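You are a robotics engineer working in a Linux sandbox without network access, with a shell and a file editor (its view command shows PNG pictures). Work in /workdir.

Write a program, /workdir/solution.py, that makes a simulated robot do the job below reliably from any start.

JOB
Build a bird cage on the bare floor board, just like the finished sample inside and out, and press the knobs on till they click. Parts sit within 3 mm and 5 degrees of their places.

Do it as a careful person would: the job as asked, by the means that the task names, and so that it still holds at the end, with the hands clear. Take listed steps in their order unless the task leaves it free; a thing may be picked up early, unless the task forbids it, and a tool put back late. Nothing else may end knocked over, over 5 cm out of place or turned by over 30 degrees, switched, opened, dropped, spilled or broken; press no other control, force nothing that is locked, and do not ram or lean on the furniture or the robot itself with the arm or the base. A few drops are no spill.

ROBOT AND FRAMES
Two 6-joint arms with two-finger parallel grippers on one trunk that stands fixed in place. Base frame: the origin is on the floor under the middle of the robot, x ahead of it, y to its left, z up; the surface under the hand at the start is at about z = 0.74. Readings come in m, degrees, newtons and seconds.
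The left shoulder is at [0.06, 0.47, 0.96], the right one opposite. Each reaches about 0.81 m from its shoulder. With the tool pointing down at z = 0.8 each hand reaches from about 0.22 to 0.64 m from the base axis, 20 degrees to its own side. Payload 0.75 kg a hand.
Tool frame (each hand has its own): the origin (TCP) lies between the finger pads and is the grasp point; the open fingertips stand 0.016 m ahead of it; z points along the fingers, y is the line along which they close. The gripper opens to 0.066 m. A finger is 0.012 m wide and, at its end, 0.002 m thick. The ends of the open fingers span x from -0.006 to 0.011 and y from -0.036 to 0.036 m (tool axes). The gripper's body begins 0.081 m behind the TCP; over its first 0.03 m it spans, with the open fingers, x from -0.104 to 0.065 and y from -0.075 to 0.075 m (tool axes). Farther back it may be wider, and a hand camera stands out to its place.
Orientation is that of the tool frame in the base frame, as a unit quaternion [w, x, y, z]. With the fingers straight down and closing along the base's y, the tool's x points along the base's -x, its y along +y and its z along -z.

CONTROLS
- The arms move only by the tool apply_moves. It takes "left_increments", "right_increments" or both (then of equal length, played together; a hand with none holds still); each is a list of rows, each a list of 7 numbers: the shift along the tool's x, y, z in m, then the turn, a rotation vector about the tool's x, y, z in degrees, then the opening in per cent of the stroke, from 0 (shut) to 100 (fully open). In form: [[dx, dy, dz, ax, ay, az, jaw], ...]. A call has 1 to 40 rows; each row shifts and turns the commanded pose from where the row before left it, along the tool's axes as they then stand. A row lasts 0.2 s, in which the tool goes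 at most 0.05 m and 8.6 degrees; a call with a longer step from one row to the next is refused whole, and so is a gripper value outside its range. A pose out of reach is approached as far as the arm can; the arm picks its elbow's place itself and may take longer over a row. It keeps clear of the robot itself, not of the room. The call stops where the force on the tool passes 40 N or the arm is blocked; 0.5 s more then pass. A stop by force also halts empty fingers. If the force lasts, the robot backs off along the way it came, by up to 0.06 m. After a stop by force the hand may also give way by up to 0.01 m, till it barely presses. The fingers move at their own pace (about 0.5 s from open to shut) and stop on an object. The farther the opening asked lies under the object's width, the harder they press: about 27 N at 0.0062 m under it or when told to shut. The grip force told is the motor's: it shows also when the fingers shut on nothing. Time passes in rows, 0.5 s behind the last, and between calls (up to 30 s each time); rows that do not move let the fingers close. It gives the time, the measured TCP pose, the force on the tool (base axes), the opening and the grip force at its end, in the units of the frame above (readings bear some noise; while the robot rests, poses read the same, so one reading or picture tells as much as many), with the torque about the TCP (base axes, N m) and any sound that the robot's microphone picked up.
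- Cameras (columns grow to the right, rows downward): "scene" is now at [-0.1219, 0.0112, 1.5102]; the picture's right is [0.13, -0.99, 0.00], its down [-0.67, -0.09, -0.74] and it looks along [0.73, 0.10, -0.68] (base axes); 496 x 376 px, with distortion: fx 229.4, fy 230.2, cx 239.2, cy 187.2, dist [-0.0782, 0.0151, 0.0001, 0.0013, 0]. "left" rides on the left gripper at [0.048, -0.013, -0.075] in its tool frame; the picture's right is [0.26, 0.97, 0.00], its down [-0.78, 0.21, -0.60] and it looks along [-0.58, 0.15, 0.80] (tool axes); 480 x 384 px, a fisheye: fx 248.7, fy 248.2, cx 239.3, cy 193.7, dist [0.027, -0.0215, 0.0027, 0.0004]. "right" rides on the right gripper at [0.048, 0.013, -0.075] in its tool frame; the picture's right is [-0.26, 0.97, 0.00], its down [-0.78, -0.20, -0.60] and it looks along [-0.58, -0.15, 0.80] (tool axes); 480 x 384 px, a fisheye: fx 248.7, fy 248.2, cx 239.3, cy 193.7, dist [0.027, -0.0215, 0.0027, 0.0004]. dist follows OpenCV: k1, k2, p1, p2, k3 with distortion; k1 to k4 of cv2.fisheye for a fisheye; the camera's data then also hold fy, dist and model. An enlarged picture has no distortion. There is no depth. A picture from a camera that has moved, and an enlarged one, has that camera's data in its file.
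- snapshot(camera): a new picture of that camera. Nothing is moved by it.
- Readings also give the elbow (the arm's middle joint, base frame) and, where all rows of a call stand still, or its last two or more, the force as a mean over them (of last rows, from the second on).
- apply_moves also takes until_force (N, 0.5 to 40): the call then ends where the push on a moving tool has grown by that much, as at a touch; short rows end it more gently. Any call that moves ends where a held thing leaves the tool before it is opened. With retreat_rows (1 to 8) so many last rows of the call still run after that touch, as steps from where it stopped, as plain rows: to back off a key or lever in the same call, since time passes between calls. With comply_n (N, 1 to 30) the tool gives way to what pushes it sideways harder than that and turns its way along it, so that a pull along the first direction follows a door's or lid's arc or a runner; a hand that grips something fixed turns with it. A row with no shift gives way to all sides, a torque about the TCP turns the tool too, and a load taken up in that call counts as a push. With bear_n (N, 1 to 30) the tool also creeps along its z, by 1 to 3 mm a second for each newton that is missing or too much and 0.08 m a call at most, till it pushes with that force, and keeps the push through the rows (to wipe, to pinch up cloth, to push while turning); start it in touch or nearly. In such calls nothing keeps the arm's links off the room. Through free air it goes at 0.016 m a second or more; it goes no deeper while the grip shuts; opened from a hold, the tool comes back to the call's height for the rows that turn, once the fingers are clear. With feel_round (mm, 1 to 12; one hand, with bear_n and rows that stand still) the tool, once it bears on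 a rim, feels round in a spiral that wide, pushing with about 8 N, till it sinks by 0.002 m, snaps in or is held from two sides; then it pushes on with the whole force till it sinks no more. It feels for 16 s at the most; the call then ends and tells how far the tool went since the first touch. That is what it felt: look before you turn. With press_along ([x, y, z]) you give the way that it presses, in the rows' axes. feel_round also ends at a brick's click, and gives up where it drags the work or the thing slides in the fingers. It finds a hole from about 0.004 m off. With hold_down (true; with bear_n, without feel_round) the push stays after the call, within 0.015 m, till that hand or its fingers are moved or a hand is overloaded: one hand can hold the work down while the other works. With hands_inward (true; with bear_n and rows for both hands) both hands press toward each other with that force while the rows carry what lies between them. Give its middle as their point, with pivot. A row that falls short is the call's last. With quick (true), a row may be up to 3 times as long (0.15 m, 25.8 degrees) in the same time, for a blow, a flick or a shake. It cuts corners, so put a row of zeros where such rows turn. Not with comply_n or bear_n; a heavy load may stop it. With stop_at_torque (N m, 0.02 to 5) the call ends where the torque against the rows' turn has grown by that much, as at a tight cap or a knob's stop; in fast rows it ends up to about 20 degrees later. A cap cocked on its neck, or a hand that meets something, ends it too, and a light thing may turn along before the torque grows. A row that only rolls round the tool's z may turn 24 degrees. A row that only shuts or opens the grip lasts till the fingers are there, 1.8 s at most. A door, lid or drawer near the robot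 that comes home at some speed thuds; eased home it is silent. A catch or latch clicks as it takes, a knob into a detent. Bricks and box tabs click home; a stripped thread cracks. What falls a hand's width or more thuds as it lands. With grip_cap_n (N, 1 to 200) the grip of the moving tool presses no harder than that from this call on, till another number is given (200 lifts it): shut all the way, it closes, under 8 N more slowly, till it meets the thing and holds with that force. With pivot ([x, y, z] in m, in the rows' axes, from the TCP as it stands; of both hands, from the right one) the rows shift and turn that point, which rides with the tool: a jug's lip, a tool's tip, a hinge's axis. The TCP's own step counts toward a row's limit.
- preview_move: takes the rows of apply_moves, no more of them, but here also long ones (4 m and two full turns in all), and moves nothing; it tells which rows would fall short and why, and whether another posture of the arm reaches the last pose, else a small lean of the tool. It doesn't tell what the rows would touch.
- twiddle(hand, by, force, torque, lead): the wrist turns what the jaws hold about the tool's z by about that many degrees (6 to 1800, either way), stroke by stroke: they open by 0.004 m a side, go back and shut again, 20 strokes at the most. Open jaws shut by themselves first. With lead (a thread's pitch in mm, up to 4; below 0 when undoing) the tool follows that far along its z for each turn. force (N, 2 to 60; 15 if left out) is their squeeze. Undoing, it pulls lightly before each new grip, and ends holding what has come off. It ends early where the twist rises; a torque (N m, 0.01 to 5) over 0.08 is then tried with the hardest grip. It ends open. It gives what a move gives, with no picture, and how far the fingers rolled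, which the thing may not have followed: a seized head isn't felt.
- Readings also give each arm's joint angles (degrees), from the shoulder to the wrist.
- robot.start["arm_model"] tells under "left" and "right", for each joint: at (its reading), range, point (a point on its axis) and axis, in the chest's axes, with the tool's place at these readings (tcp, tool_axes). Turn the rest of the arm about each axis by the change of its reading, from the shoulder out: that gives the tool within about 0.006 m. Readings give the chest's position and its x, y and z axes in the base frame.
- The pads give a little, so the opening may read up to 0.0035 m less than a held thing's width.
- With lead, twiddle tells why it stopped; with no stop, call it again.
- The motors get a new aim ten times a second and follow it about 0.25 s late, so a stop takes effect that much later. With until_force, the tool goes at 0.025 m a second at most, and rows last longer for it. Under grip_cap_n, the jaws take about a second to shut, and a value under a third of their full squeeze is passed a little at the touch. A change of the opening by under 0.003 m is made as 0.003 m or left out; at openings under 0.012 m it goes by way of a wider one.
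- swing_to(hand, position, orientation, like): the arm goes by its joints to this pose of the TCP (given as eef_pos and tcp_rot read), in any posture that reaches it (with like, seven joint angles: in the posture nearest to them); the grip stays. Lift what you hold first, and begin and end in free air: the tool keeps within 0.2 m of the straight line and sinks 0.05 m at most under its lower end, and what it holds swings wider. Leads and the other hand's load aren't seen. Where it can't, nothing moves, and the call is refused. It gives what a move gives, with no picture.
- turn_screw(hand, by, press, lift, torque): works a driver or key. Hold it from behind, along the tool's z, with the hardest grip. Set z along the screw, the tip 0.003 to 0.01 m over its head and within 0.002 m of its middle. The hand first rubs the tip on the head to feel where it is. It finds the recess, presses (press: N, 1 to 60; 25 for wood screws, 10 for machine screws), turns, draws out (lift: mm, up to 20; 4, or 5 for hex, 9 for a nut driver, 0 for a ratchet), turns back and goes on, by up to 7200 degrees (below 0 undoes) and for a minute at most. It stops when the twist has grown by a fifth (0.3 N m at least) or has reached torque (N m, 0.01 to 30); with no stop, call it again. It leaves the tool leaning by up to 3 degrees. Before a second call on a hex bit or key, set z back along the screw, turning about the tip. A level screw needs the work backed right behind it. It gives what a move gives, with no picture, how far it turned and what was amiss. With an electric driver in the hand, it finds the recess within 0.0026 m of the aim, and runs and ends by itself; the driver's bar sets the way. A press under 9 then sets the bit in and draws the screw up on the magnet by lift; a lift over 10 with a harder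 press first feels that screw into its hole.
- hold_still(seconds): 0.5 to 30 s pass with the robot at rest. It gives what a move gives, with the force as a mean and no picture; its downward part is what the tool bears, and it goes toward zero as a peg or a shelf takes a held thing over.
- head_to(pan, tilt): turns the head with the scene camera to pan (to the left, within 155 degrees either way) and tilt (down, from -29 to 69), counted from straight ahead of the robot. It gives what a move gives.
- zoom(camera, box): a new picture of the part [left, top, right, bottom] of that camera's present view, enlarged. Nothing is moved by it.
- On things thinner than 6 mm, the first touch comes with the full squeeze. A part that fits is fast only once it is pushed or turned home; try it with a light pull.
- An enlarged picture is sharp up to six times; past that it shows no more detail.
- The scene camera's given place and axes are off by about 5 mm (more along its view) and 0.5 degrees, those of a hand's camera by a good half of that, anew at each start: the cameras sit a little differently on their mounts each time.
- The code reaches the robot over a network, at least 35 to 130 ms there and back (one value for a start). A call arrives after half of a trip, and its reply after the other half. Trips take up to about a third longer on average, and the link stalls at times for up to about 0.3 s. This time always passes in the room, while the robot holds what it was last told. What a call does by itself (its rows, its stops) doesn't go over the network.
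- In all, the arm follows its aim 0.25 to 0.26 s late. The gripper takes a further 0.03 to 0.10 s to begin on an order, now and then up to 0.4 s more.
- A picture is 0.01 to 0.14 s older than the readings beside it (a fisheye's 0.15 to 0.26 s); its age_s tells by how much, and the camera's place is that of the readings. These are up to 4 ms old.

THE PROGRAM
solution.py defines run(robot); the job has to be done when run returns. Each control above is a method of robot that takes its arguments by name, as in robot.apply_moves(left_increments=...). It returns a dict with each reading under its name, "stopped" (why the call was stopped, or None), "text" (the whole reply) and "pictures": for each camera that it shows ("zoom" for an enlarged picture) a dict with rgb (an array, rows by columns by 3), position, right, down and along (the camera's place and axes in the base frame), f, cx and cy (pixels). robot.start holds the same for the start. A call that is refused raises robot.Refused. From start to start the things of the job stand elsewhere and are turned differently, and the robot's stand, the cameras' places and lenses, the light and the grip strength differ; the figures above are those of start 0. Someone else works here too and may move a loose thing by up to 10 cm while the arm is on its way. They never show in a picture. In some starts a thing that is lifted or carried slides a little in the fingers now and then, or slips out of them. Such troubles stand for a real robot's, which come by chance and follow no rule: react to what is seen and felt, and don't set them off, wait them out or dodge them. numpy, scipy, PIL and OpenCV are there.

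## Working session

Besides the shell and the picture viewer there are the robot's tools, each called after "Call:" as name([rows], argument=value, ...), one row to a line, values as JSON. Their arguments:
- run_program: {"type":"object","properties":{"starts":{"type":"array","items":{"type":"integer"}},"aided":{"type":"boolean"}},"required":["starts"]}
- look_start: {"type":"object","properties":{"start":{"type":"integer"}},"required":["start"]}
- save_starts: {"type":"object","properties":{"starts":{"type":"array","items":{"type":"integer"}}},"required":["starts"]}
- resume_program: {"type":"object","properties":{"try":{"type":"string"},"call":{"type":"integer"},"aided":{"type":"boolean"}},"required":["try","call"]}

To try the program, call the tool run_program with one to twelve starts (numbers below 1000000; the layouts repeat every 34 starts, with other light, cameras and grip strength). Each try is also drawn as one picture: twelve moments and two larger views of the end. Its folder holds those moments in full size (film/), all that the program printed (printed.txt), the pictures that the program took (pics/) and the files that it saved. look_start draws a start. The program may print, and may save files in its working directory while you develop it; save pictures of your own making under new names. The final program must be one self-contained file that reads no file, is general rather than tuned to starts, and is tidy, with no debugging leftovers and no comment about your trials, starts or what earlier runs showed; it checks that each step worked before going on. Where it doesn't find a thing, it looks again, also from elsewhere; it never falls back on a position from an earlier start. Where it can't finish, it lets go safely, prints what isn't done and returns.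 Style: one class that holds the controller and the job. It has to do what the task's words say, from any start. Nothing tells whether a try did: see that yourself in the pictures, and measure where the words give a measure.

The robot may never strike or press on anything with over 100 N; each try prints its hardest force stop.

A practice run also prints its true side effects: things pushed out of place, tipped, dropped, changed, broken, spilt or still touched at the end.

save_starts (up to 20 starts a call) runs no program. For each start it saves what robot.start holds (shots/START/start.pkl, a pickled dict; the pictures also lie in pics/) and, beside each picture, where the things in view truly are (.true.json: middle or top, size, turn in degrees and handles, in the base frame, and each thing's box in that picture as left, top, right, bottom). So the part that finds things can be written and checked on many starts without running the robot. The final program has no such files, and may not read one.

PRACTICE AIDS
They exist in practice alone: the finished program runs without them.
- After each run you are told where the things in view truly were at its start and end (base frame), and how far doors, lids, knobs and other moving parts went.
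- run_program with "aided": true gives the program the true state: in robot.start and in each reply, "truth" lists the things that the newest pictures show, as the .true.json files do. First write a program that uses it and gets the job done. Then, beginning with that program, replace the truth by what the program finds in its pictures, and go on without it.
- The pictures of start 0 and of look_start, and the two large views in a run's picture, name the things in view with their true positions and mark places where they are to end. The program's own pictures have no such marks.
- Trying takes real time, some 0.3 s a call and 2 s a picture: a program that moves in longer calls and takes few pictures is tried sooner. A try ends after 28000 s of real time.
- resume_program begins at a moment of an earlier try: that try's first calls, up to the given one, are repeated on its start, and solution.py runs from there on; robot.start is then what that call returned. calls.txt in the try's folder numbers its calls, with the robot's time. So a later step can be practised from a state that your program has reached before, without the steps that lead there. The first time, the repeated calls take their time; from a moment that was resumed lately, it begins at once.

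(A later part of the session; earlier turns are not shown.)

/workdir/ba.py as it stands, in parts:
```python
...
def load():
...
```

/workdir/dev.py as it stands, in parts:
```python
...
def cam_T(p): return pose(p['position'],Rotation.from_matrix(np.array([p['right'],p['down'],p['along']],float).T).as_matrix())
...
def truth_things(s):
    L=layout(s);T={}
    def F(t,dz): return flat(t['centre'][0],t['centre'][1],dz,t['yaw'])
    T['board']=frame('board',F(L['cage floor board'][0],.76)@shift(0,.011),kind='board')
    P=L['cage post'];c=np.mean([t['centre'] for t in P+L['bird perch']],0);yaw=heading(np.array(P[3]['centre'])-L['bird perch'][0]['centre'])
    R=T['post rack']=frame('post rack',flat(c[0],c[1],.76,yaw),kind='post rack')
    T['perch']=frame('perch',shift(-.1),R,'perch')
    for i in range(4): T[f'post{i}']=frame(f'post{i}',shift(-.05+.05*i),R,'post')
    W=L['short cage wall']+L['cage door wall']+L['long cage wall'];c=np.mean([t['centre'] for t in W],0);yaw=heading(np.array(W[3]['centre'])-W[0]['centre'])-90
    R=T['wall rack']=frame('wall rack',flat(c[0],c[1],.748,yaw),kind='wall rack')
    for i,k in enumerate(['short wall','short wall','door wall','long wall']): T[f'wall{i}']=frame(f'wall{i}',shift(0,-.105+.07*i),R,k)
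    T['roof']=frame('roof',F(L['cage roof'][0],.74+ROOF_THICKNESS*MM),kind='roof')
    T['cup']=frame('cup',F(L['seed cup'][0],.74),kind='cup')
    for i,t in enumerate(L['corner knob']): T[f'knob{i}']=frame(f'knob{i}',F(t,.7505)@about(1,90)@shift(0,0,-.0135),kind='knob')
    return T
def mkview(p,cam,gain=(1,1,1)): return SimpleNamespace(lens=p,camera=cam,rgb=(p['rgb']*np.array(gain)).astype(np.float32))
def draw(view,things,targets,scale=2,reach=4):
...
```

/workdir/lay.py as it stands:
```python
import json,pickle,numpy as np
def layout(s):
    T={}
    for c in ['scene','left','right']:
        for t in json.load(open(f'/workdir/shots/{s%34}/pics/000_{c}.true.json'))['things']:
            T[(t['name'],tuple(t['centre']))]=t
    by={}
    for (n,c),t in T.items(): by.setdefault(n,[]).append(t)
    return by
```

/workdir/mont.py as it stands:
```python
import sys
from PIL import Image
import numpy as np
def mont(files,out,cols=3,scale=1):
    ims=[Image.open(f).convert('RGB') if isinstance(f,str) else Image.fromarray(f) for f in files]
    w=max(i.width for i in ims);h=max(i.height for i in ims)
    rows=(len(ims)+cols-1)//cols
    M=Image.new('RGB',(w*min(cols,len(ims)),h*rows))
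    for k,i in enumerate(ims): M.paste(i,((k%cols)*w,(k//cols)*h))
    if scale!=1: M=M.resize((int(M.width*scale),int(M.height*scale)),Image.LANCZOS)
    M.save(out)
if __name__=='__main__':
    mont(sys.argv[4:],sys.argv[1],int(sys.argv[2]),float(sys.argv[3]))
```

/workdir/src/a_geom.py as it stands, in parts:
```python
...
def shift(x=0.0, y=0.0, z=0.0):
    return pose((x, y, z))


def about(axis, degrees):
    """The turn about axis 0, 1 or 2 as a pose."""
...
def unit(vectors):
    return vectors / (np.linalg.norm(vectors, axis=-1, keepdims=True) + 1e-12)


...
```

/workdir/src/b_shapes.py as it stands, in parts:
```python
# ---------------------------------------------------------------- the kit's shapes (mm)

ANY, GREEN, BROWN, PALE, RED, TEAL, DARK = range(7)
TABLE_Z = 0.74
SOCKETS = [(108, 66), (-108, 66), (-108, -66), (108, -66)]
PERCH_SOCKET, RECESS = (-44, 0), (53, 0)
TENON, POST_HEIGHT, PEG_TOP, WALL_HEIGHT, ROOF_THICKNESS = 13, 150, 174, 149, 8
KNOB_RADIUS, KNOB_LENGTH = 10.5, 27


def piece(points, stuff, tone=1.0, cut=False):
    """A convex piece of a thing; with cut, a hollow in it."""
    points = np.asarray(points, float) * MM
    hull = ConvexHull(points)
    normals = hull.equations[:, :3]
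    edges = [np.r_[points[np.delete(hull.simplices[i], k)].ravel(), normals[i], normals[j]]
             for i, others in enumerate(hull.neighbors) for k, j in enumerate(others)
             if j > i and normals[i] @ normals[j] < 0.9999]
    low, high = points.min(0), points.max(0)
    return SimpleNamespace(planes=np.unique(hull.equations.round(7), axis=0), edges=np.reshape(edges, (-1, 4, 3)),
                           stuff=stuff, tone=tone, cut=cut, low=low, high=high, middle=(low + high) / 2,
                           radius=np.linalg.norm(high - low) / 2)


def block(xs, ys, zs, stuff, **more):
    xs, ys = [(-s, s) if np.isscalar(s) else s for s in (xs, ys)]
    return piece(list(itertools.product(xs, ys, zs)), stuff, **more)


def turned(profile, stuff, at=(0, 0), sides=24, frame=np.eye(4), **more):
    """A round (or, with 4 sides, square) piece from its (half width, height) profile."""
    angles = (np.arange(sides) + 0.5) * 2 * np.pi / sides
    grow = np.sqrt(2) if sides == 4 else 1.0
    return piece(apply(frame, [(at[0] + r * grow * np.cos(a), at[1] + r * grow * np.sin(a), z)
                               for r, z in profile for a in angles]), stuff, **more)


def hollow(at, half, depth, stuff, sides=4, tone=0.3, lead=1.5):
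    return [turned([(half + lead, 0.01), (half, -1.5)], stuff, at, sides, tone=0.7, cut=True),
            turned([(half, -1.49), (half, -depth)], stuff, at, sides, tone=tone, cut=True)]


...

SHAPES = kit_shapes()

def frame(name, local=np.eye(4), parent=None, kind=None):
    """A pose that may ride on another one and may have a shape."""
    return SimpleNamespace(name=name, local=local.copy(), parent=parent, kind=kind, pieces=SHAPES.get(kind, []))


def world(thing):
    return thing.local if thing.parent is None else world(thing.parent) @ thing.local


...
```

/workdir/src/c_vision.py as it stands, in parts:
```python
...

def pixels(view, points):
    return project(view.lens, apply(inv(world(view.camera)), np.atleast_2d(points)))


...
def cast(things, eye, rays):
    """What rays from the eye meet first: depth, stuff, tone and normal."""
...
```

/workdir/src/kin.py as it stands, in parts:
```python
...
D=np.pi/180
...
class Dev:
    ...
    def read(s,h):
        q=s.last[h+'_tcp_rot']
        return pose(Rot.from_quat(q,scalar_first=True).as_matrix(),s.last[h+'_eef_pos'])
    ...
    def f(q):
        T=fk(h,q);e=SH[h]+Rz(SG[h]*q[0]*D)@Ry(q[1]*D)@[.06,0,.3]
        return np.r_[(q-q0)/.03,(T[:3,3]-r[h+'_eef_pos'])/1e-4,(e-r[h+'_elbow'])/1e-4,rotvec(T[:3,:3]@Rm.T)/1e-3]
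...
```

View /workdir/v/m.png

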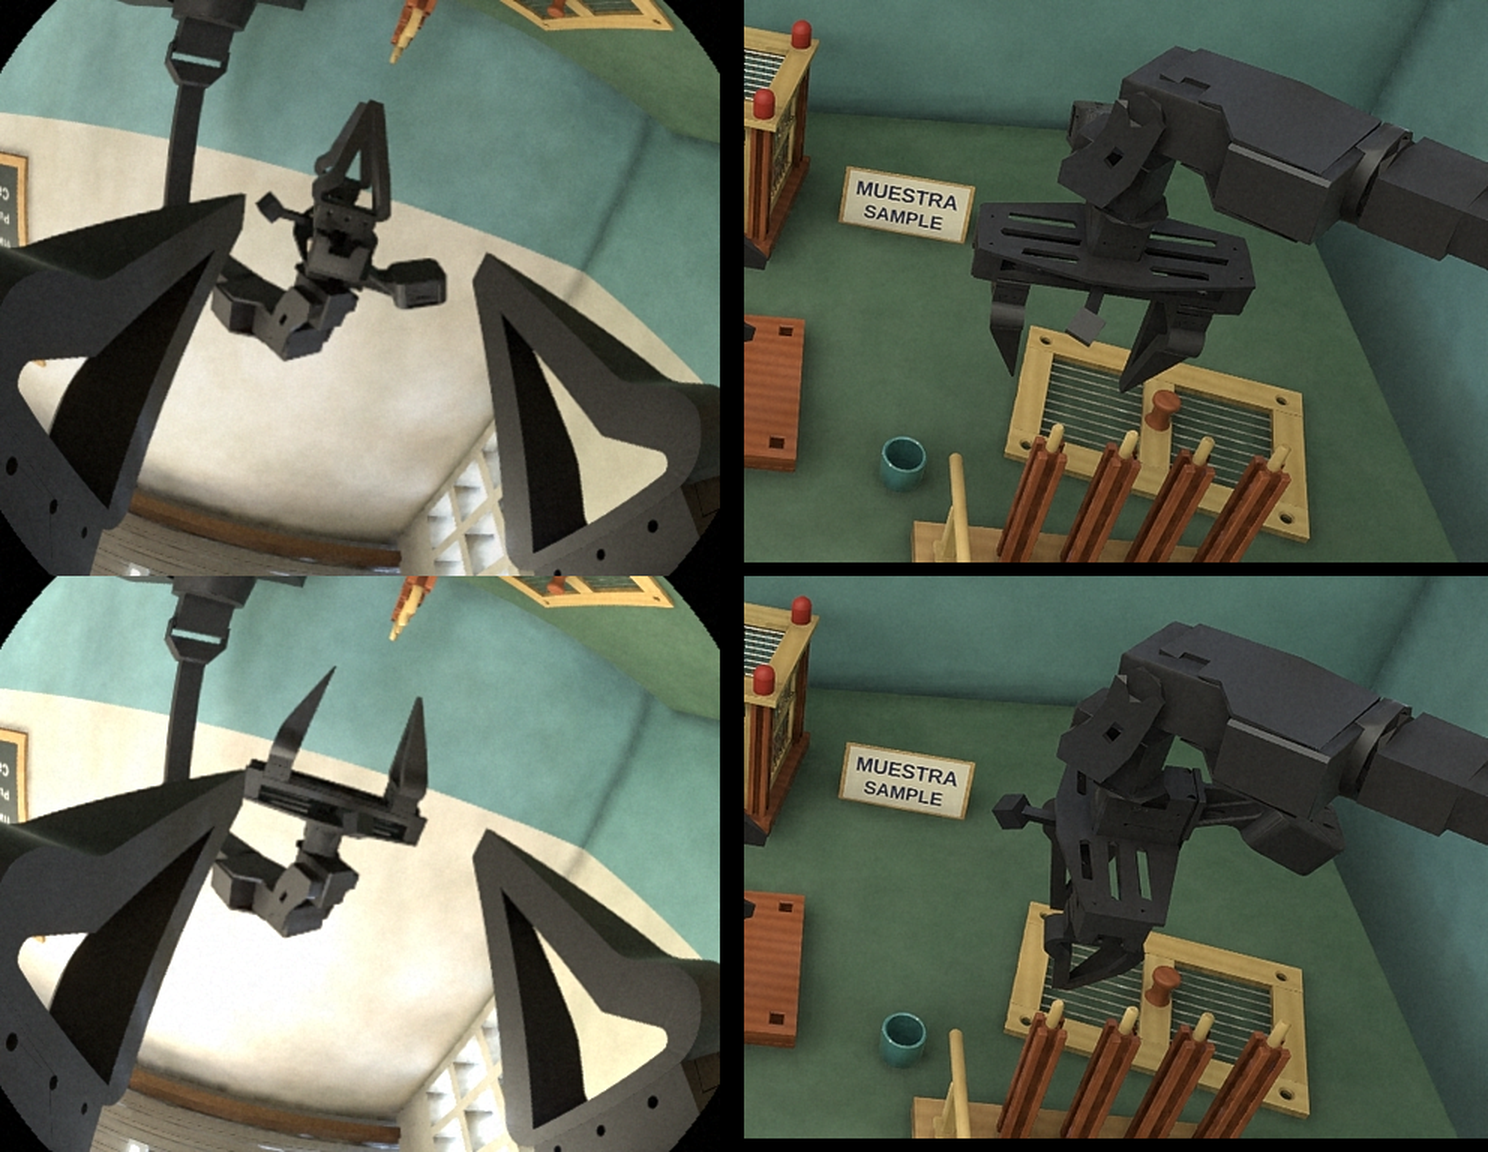

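```bash
cd /workdir; cat t3.py; python3 -c "
import pickle
t=pickle.load(open('tour.pkl','rb'));print(type(t),len(t));x=t[0] if isinstance(t,list) else list(t.items())[0];print([type(a) for a in x]);print(str(x)[:1200])"; cat ba.py | head -60
```

```text
exec(open('dev.py').read())
out={}
for s in (0,5,17):
    T=truth_things(s);things=list(T.values());P=pics(f'010_start{s}');ims=[];res=[]
    tg=[t for t in things if 'knob' not in t.name and 'rack' not in t.name]
    cam=frame('cam',cam_T(P[0][1]));V=[mkview(p[1],cam) for p in P[:5]]
    R=fit(V[:1],things,tg,[(cam,spread(5,.5))]);R=fit(V,things,tg,[(cam,spread(3,.3))]);e=difference(world(cam),cam_T(P[0][1]));print('scene',e[:3]/MM,e[3:]/DEG)
    res.append(('scene',world(cam),[p[1] for p in P[:5]],None));ims+=[draw(v,things,things,1) for v in V[1:]]
    for i in range(5,93,2):
        c,p,r=P[i];hand=frame('hand',tcp(r,c));cam=frame('cam',inv(tcp(r,c))@cam_T(p),hand);V=[mkview(P[i][1],cam),mkview(P[i+1][1],cam)]
        hand.local=cam_T(p)@inv(cam.local)
        R=fit(V[:1],things,tg,[(hand,spread(6,3))]);R=fit(V,things,tg,[(hand,spread(2,.5))])
        e=difference(world(hand),tcp(r,c));m=sum(R.match[k]*R.count[k] for k in R.match)/sum(R.count.values())
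        if s==0: print(c,'%.2f'%m,np.round(r[c+'_joint angles']).astype(int)[[0,1,3,4,5,6]],e[:3]/MM,e[3:]/DEG,'tool',tcp(r,c)[:3,:3].T@e[3:]/DEG)
        res.append((c,world(cam),[P[i][1],P[i+1][1]],r,m))
        if i in(7,11,51,53): ims+=[draw(v,things,things,1) for v in V]
    out[s]=res
    print([round(r[4],2) for r in res[1:]])
    if s==0: mont(ims,'v/m.png',4)
pickle.dump(out,open('tour.pkl','wb'))
<class 'dict'> 3
[<class 'int'>, <class 'list'>]
(0, [('scene', array([[ 0.12728136, -0.67358085,  0.72807163, -0.12142923],
       [-0.99186455, -0.08492626,  0.09482744,  0.00654982],
       [-0.00204155, -0.7342182 , -0.67891049,  1.50933963],
       [ 0.        ,  0.        ,  0.        ,  1.        ]]), [{'position': array([-0.1219,  0.0111,  1.5102]), 'right': array([ 0.13  , -0.9915,  0.    ]), 'down': array([-0.67  , -0.0878, -0.7372]), 'along': array([ 0.7309,  0.0958, -0.6757]), 'f': 229.4, 'cx': 239.2, 'cy': 187.2, 'fy': 230.2, 'dist': array([-0.0782,  0.0151,  0.0001,  0.0013,  0.    ]), 'model': 'radial', 'age_s': 0.018, 'rgb': array([[[207, 198, 173],
        [208, 201, 175],
        [205, 201, 173],
        ...,
        [140, 135, 118],
        [137, 132, 115],
        [141, 135, 117]],

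       [[205, 198, 171],
        [205, 197, 172],
        [204, 198, 172],
        ...,
        [141, 136, 119],
        [138, 135, 117],
        [140, 136, 117]],

       [[207, 201, 173],
        [205, 200, 173],
        [208, 200, 175],
        ...,
        [142, 138, 120],
        [141, 136, 119],
        [141, 135, 119]],

       ...,

       [[ 84,  85,  79],
        [ 83,  84,  79],
        [ 84,  86,  80],
        ...,
    
exec(open('dev.py').read())
import scipy.sparse as sp, scipy.sparse.linalg as spl
P0=dict(bx=125,by=85,tabx=35,taby=103,tab0=-18,tab1=-2,sx=107.5,sy=67.5,sh=6,sl=1.5,sld=1.5,sd=14,px=-44,py=0,rx=53,ry=0,rr=20,rl=1.5,rd=10,
 gr=3.5,po=10,core=5.5,ph=150,pegr=4,peg1=171,pegt=174,pegr2=2.5,ten=13,stem=5.5,col=10,colh=4,barr=5,barz=65,barl=50,
 cr=19,cr0=17,ch0=5,chh=32,ci=16,kr=10.5,k1=18,kr2=9.3,k2=22,kr3=5.7,k3=25.5,kl=27,kf=6.3,kfd=2,kb=4.2,
 ox=125,oy=83,ot=8,oiy=53,oix=100,om=12,h0=9,h1=7,hz1=22,h2=11,hz2=27,hz3=31,h3=8,hz4=33,ohx=107.5,ohy=67.5,oh=6.5,oh2=4.7,
 prx=125,pry=30,wrx=55,wry=125,wr0=38,wr1=52,wrh=22,wrs=4,wre=125,ws=62,wl=102,wt=3,wst=14,wb=14,wm0=70,wm1=78,wtp=135,wh=149,dx=31,di=23,dz0=22,dz1=62,dt=5)
try: P0.update(json.load(open('shape.json')))
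except Exception: pass
FIX=['bx','po','wt','ten','ox','wh','wl','pegt','kl']
def shapes(P):
    g=SimpleNamespace(**P)
    def hol(at,h,l,ld,d,sides=4,tone=.3): return [turned([(h+l,.01),(h,-ld)],BROWN,at,sides,tone=.7,cut=True),turned([(h,-ld+.01),(h,-d)],BROWN,at,sides,tone=tone,cut=True)]
    S=[(a*g.sx,b*g.sy) for a in(1,-1) for b in(1,-1)]
    board=[block(g.bx,g.by,(-20,0),BROWN),block(g.tabx,(-g.taby,-g.by),(g.tab0,g.tab1),RED)]
    for at in S+[(g.px,g.py)]: board+=hol(at,g.sh,g.sl,g.sld,g.sd)
    board+=hol((g.rx,g.ry),g.rr,g.rl,g.sld,g.rd,24,.5)
    st=((-g.po,-g.gr),(g.gr,g.po))
    post=[block(g.core,g.core,(-g.ten,g.ph),BROWN,tone=.7),turned([(g.pegr,g.ph),(g.pegr,g.peg1),(g.pegr2,g.pegt)],PALE)]+[block(x,y,(0,g.ph),BROWN) for x in st for y in st]
    perch=[block(g.stem,g.stem,(-g.ten,g.barz-3),PALE),block(g.col,g.col,(0,g.colh),PALE),turned([(g.barr,-g.barl),(g.barr,g.barl)],PALE,(0,g.barz),frame=about(0,90))]
    cup=[turned([(g.cr0,0),(g.cr,g.ch0),(g.cr,g.chh)],TEAL),turned([(g.ci,3),(g.ci,g.chh+.01)],TEAL,tone=.6,cut=True)]
    knob=[turned([(g.kr,0),(g.kr,g.k1),(g.kr2,g.k2),(g.kr3,g.k3),(1,g.kl)],RED),turned([(g.kf,-.01),(g.kb,g.kfd)],RED,tone=.8,cut=True),turned([(g.kb,g.kfd-.01),(g.kb,16)],RED,tone=.3,cut=True)]
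    top=(-8,g.ot-8);z=g.ot-8
    roof=[block(g.ox,y,top,PALE) for y in((-g.oy,-g.oiy),(g.oiy,g.oy))]+[block(x,g.oiy,top,PALE) for x in((-g.ox,-g.oix),(-g.om,g.om),(g.oix,g.ox))]
    roof+=[turned([(g.h0,z),(g.h1,g.hz1)],BROWN),turned([(g.h1,g.hz1),(g.h2,g.hz2),(g.h2,g.hz3),(g.h3,g.hz4)],BROWN)]
    roof+=[turned([(g.oh,z+.01),(g.oh2,-8)],ANY,(a*g.ohx,b*g.ohy),tone=.4,cut=True) for a in(1,-1) for b in(1,-1)]
    pr=[block(g.prx,g.pry,(-20,0),PALE,tone=.9)];wr=[block(g.wrx,g.wry,(-8,0),PALE,tone=.8)]
    for x in((-g.wr1,-g.wr0),(g.wr0,g.wr1)):
        wr+=[block(x,y,(0,g.wrh),PALE,tone=.8) for y in((-g.wre,-105-g.wrs),(-105+g.wrs,-35-g.wrs),(-35+g.wrs,35-g.wrs),(35+g.wrs,105-g.wrs),(105+g.wrs,g.wre))]
    def wall(h,door=False):
        i=h-g.wst;w=[block(x,g.wt,(0,g.wh),PALE) for x in((-h,-i),(i,h))]+[block(i,g.wt,z,PALE) for z in((0,g.wb),(g.wm0,g.wm1),(g.wtp,g.wh))]
        if door: w+=[block(x,g.dt,(g.wb,g.wm0),RED) for x in((-g.dx,-g.di),(g.di,g.dx))]+[block(g.di,g.dt,z,RED) for z in((g.wb,g.dz0),(g.dz1,g.wm0))]
        return w
    return {"board":board,"post":post,"perch":perch,"cup":cup,"knob":knob,"roof":roof,"short wall":wall(g.ws),"long wall":wall(g.wl),"door wall":wall(g.wl,True),"post rack":pr,"wall rack":wr}
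def verts(p): return np.unique(p.edges[:,:2].reshape(-1,3),axis=0)
def shape_derivs(P,names):
    S=shapes(P);out={k:[] for k in S}
    for k,pcs in S.items():
        E=np.concatenate([p.edges[:,:2] for p in pcs]);out[k]=[E,np.zeros((len(names),)+E.shape)]
    for n,name in enumerate(names):
        Q=dict(P);Q[name]+=.004;S2=shapes(Q)
        for k in S:
            ds=[]
            for p,q in zip(S[k],S2[k]):
                e=p.edges[:,:2].reshape(-1,3);v=verts(q);j=np.linalg.norm(e[:,None]-v,axis=2).argmin(1);dd=(v[j]-e)/.004;dd[np.linalg.norm(dd,axis=1)>3e-3]=0;ds.append(dd.reshape(-1,2,3))
            out[k][1][n]=np.concatenate(ds)
    return S,out
def load():
    tour=pickle.load(open('tour.pkl','rb'));sets=[]
    for s in(0,5,17):
        T=truth_things(s);shots=[]
        put(T['board'],world(T['board'])@shift(0,-.002))
        for x in tour[s]:
            if x[0]!='scene' and x[4]<.55: continue
            cam=frame('cam',x[1]);shots.append((cam,[mkview(p,cam) for p in x[2]]))
        if s==0:
            for run,groups in(('009_start0',[(0,1,2),(3,4),(5,6),(7,),(8,)]),('006_start0',[(0,1,2,3),(4,5,6),(7,)]),('007_start0',[(0,1,2),(3,),(4,5)])):
                P=pics(run)
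                for g in groups:
                    c,p,r=P[g[0]];hand=frame('h',tcp(r,c));cam=frame('cam',inv(tcp(r,c))@cam_T(p),hand);V=[mkview(P[i][1],cam) for i in g]
```

```bash
cd /workdir; python3 - <<'E'
import re
s=open('src/b_shapes.py').read()
a=s.index('# ---');b=s.index('def piece')
s=s[:a]+'''# ---------------------------------------------------------------- the kit's shapes (mm)

ANY, GREEN, BROWN, PALE, RED, TEAL, DARK = range(7)
TABLE_Z = 0.74
SOCKETS = [(108, 68), (-108, 68), (-108, -68), (108, -68)]
PERCH_SOCKET, RECESS = (-45, 0), (52, 0)
TENON, POST_HEIGHT, PEG_TOP, WALL_HEIGHT, ROOF_THICKNESS = 13, 150, 174, 149, 8
KNOB_RADIUS, KNOB_LENGTH, CUP_HEIGHT, RECESS_DEPTH = 10.5, 27, 32, 12


'''+s[b:]
a=s.index('def hollow');b=s.index('SHAPES = ')
s=s[:a]+'''def hollow(at, half, depth, stuff, sides=4, tone=0.3):
    return turned([(half, 0.01), (half, -depth)], stuff, at, sides, tone=tone, cut=True)


def wall_shape(half, door=False):
    inner = half - 12
    pieces = [block(xs, 3, (0, WALL_HEIGHT), PALE) for xs in ((-half, -inner), (inner, half))]
    pieces += [block(inner, 3, zs, PALE) for zs in ((0, 13), (71, 78), (136, WALL_HEIGHT))]
    if door:
        pieces += [block(xs, 5, (13, 71), RED) for xs in ((-32, -23), (23, 32))]
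        pieces += [block(23, 5, zs, RED) for zs in ((13, 22), (62, 71))]
    return pieces


def kit_shapes():
    board = [block(125, 85, (-20, 0), BROWN), block(35, (-103, -85), (-18.5, -1.5), RED)]
    board += [hollow(at, 6.2, 14, BROWN) for at in SOCKETS + [PERCH_SOCKET]]
    board += [hollow(RECESS, 20.3, RECESS_DEPTH, BROWN, sides=24, tone=0.5)]
    strips = ((-10, -3.6), (3.6, 10))
    post = [block(5.6, 5.6, (-TENON, POST_HEIGHT), BROWN, tone=0.7),
            turned([(4, POST_HEIGHT), (4, PEG_TOP - 2), (2.6, PEG_TOP)], PALE)]
    post += [block(xs, ys, (0, POST_HEIGHT), BROWN) for xs in strips for ys in strips]
    perch = [block(5.6, 5.6, (-TENON, 62), PALE), block(9.7, 9.7, (0, 4), PALE),
             turned([(5, -50), (5, 50)], PALE, (0, 65), frame=about(0, 90))]
    cup = [turned([(18.5, 0), (19.1, 5), (19.1, CUP_HEIGHT)], TEAL),
           turned([(16, 3), (16, CUP_HEIGHT + 0.01)], TEAL, tone=0.6, cut=True)]
    knob = [turned([(KNOB_RADIUS, 0), (KNOB_RADIUS, 18.4), (8.9, 22.8), (4.7, 26.4), (1, KNOB_LENGTH)], RED),
            turned([(6.2, -0.01), (4.1, 2.2)], RED, tone=0.8, cut=True),
            turned([(4.1, 2.19), (4.1, 16)], RED, tone=0.3, cut=True)]
    top = (-ROOF_THICKNESS, 0)
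    roof = [block(125, ys, top, PALE) for ys in ((-83, -53), (53, 83))]
    roof += [block(xs, 53, top, PALE) for xs in ((-125, -99), (-13, 13), (99, 125))]
    roof += [turned([(10.5, 0), (5.5, 23)], BROWN), turned([(5.5, 23), (11.8, 27), (11.8, 30.5), (8, 33)], BROWN)]
    roof += [turned([(4.7, 0.01), (4.7, -ROOF_THICKNESS)], ANY, at, tone=0.4, cut=True) for at in SOCKETS]
    post_rack = [block(126, 30, (-20, 0), PALE, tone=0.9)]
    wall_rack = [block(53, 125, (-8, 0), PALE, tone=0.8)]
    wall_rack += [block(xs, ys, (0, 22), PALE, tone=0.8) for xs in ((-53, -37), (37, 53))
                  for ys in ((-125, -108.7), (-101.3, -38.7), (-31.3, 31.3), (38.7, 101.3), (108.7, 125))]
    return {"board": board, "post": post, "perch": perch, "cup": cup, "knob": knob, "roof": roof,
            "short wall": wall_shape(62), "long wall": wall_shape(102), "door wall": wall_shape(102, True),
            "post rack": post_rack, "wall rack": wall_rack}


'''+s[b:]
open('src/b_shapes.py','w').write(s)
s=open('dev.py').read().replace('shift(0,.011)','shift(0,.009)');open('dev.py','w').write(s)
E
cat > t4.py <<'E'
exec(open('dev.py').read())
def rays_of(lens,uv):
    uv=np.asarray(uv,float).reshape(-1,1,2);K=np.array([[lens['f'],0,lens['cx']],[0,lens.get('fy',lens['f']),lens['cy']],[0,0,1]])
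    if lens.get('model')=='fisheye': p=cv2.fisheye.undistortPoints(uv,K,np.array(lens['dist']))
    else: p=cv2.undistortPoints(uv,K,np.array(lens['dist']) if lens.get('model')=='radial' else None)
    p=p.reshape(-1,2);return unit(np.c_[p,np.ones(len(p))])
names={1:'green',2:'brown',3:'pale',4:'red',5:'teal',6:'dark'}
rows=[]
for s in range(34):
    st=pickle.load(open(f'shots/{s}/start.pkl','rb'));T=truth_things(s);things=list(T.values())
    for c,p in st['pictures'].items():
        im=p['rgb'].astype(np.float32);lg=np.log(im+4);hue=lg[...,[0,2]]-lg[...,1:2]
        H,W=im.shape[:2];U,V=np.meshgrid(np.arange(W),np.arange(H));r=rays_of(p,np.c_[U.ravel(),V.ravel()]);C=cam_T(p);r=r@C[:3,:3].T
        d=(.74-C[2,3])/np.minimum(r[:,2],-.05);X=C[:3,3]+r*d[:,None];tab=((X[:,0]>.3)&(X[:,0]<.75)&(abs(X[:,1])<.5)).reshape(H,W)
        hb=cv2.blur(hue,(3,3));m=tab&(hb[...,0]<-.08)&(hb[...,1]<-.08)&(im.max(2)>30)
        g=np.median(hb[m],0);out=[g];lv=np.median(im[m][:,1])
        h2=hb-g+(-.2,-.25)
        for lo,hi in(((.45,-.8),(.95,-.3)),((.05,-.9),(.35,-.4)),((1.0,-.3),(2,.1)),((-1.5,-.15),(-.4,.2)),((-.13,-.13),(.13,.2))):
            k=tab&np.all((h2>lo)&(h2<hi),2);k=cv2.erode(k.astype(np.uint8),np.ones((2,2)))>0
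            out.append(np.median(hb[k],0)-g if k.sum()>10 else np.full(2,np.nan))
        rows.append((c,np.r_[lv,np.ravel(out)]))
for c in('scene','left','right'):
    A=np.array([r for k,r in rows if k==c]);print(c,'lvl, green, rel: brown pale red teal dark')
    for f in(np.nanmin,np.nanmedian,np.nanmax): print(f(A,0))
E
python3 t4.py
```

```text
scene lvl, green, rel: brown pale red teal dark
[83.   -0.3  -0.3   0.67 -0.29  0.36 -0.23   nan   nan -0.39  0.13  0.19  0.16]
[129.    -0.2   -0.25   0.72  -0.23   0.4   -0.22    nan    nan  -0.33   0.15   0.22   0.19]
[196.    -0.14  -0.16   0.74  -0.21   0.43  -0.21    nan    nan  -0.3    0.18   0.24   0.21]
left lvl, green, rel: brown pale red teal dark
[128.    -0.26  -0.3    0.67  -0.33   0.33  -0.26   1.23  -0.02  -0.36   0.12   0.16   0.13]
[164.5   -0.17  -0.21   0.68  -0.25   0.37  -0.23   1.24   0.01  -0.33   0.14   0.19   0.15]
[203.    -0.09  -0.15   0.86  -0.17   0.39  -0.2    1.25   0.03  -0.28   0.16   0.22   0.19]
right lvl, green, rel: brown pale red teal dark
[131.    -0.27  -0.31   0.68  -0.32   0.31  -0.22   1.24  -0.03  -0.42   0.12   0.18   0.14]
[161.5   -0.18  -0.22   0.72  -0.28   0.38  -0.2    1.24  -0.03  -0.33   0.14   0.21   0.15]
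[236.    -0.09  -0.13   0.75  -0.21   0.46  -0.19   1.24  -0.03  -0.26   0.16   0.25   0.17]/workdir/t4.py:24: RuntimeWarning: All-NaN slice encountered
  for f in(np.nanmin,np.nanmedian,np.nanmax): print(f(A,0))
```

```bash
cd /workdir; cat > t5.py <<'E'
exec(open('dev.py').read())
tour=pickle.load(open('tour.pkl','rb'));T=truth_things(5);things=list(T.values());ims=[]
L=[x for x in tour[5] if x[0]=='right'];print([round(x[4],2) for x in L])
for x in sorted(L,key=lambda x:x[4])[1:7:2]:
    cam=frame('c',x[1]);ims+=[draw(mkview(p,cam),things,things,1) for p in x[2]]
mont(ims[::2]+ims[1::2],'v/m.png',3)
E
python3 t5.py
```

```text
[np.float64(0.37), np.float64(0.68), np.float64(0.45), np.float64(0.38), np.float64(0.62), np.float64(0.48), np.float64(0.62), np.float64(0.64), np.float64(0.71), np.float64(0.32), np.float64(0.55), np.float64(0.45), np.float64(0.35), np.float64(0.58), np.float64(0.7), np.float64(0.41), np.float64(0.6), np.float64(0.68), np.float64(0.54), np.float64(0.47), np.float64(0.55), np.float64(0.56)]
```

View /workdir/v/m.png

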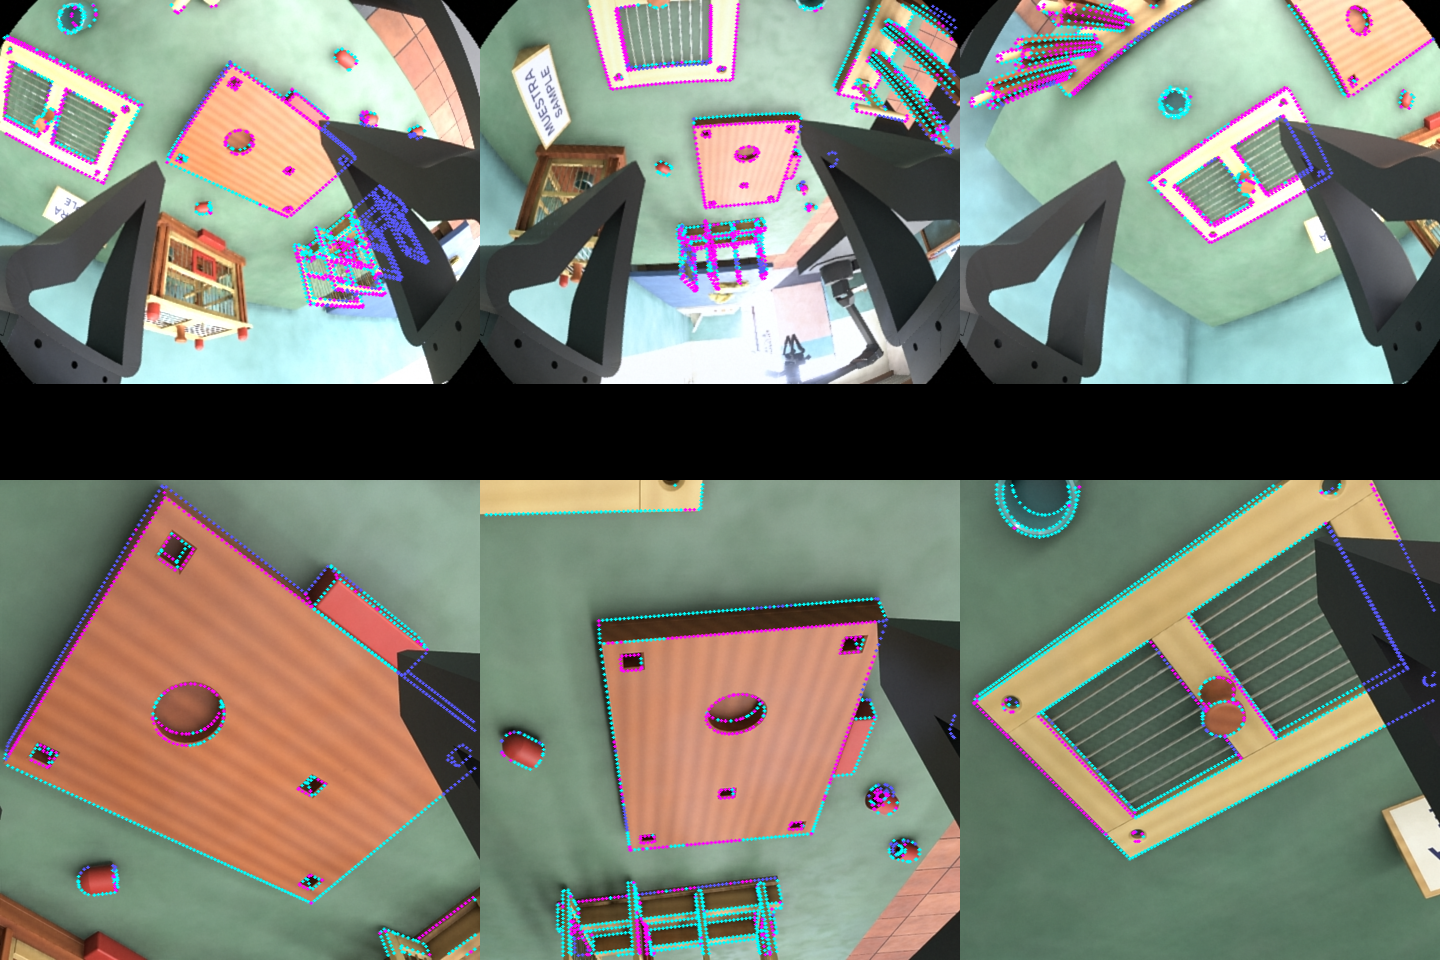

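```bash
cd /workdir; cat >> src/c_vision.py <<'E'
E
python3 - <<'E'
s=open('/workdir/src/c_vision.py').read()
s=s.replace('''def pixels(view''','''def sight_lines(view, uv):
    """The rays through pixels, in the base frame."""
    lens = view.lens
    matrix = np.array([[lens["f"], 0, lens["cx"]], [0, lens.get("fy", lens["f"]), lens["cy"]], [0, 0, 1]])
    undo = cv2.fisheye.undistortPoints if lens.get("model") == "fisheye" else cv2.undistortPoints
    plain = undo(np.asarray(uv, float).reshape(-1, 1, 2), matrix, np.array(lens.get("dist", np.zeros(4)), float))
    return unit(np.c_[plain.reshape(-1, 2), np.ones(len(plain))]) @ world(view.camera)[:3, :3].T


def pixels(view''')
open('/workdir/src/c_vision.py','w').write(s)
E
cat > t6.py <<'E'
exec(open('dev.py').read())
tour=pickle.load(open('tour.pkl','rb'));D=[]
for s in(0,5,17):
    T=truth_things(s);things=list(T.values())
    for c in('scene','left','right'):
        d=[]
        for x in tour[s]:
            if x[0]!=c: continue
            for p in x[2]:
                v=mkview(p,frame('c',x[1]));H,W=v.rgb.shape[:2];U,V=np.meshgrid(np.arange(0,W,3),np.arange(0,H,3));r=sight_lines(v,np.c_[U.ravel(),V.ravel()])
                h=cast(things,x[1][:3,3],r);X=x[1][:3,3]+r*h.depth[:,None];st=h.stuff.copy();st[(h.owner<0)&(X[:,0]>.33)&(X[:,0]<.7)&(abs(X[:,1])<.45)]=GREEN
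                st=st.reshape(U.shape);ok=ndimage.minimum_filter(st,2)==ndimage.maximum_filter(st,2);ok&=np.roll(ok,-1,0)&np.roll(ok,-1,1)
                if c!='scene':
                    cc=r@x[1][:3,:3];ok&=(cc[:,1]/cc[:,2]<-.25).reshape(U.shape)&(cc[:,2]>.7).reshape(U.shape)
                    if 'model' in p and p['model']=='fisheye':
                        k=(V>330)&((abs(U-50)<30)|(abs(U-440)<20));st[k]=DARK;ok|=k&(V%9==0)
                d.append(np.c_[st[ok],cv2.blur(v.rgb,(2,2))[V[ok],U[ok]]])
        d=np.vstack(d);g=d[(d[:,0]==GREEN)&(d[:,1:].max(1)<245)&(d[:,2]>60),1:];w=np.median(np.log(g[:,[0,2]]+4)-np.log(g[:,1:2]+4),0)
        k=d[(d[:,0]==DARK)&(d[:,2]>25)&(d[:,2]<130),1:];print(s,c,w,np.median(np.log(k[:,[0,2]]+4)-np.log(k[:,1:2]+4),0) if len(k) else '')
        D.append((d,w))
pickle.dump(D,open('col.pkl','wb'))
ims=[]
for clip in(0,1):
    im=np.full((600,1000,3),255,np.uint8)
    for x in np.arange(-1,2.1,.2): cv2.line(im,(int(320+x*320),0),(int(320+x*320),600),(220,220,220));cv2.putText(im,'%.1f'%x,(int(320+x*320),10),0,.35,(0,0,0))
    for y in np.arange(-1.2,.5,.2): cv2.line(im,(0,int(150-y*320)),(1000,int(150-y*320)),(220,220,220));cv2.putText(im,'%.1f'%y,(0,int(150-y*320)),0,.35,(0,0,0))
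    for st,col in((GREEN,(0,160,0)),(BROWN,(120,60,0)),(PALE,(230,190,0)),(RED,(255,0,0)),(TEAL,(0,160,200)),(DARK,(0,0,0))):
        for d,w in D:
            k=d[(d[:,0]==st)&((d[:,1:].max(1)>245)==clip)&(d[:,1:].max(1)>20),1:];k=k[np.random.permutation(len(k))[:500]]
            h=np.log(k[:,[0,2]]+4)-np.log(k[:,1:2]+4)-w+(-.2,-.22)
            for a,b in h: cv2.circle(im,(int(320+a*320),int(150-b*320)),0,col)
    ims.append(im)
mont(ims,'v/m.png',1)
E
python3 t6.py
```

```text
0 scene [-0.21 -0.26] 
0 left [-0.16 -0.27] [-0.02 -0.14]
0 right [-0.12 -0.28] [ 0.02 -0.13]
5 scene [-0.2  -0.23] 
5 left [-0.17 -0.23] [-0.01 -0.09]
5 right [-0.19 -0.15] [-0.05  0.02]
17 scene [-0.15 -0.29] 
17 left [-0.14 -0.28] [ 0.03 -0.14]
17 right [-0.11 -0.27] [ 0.06 -0.09]
```

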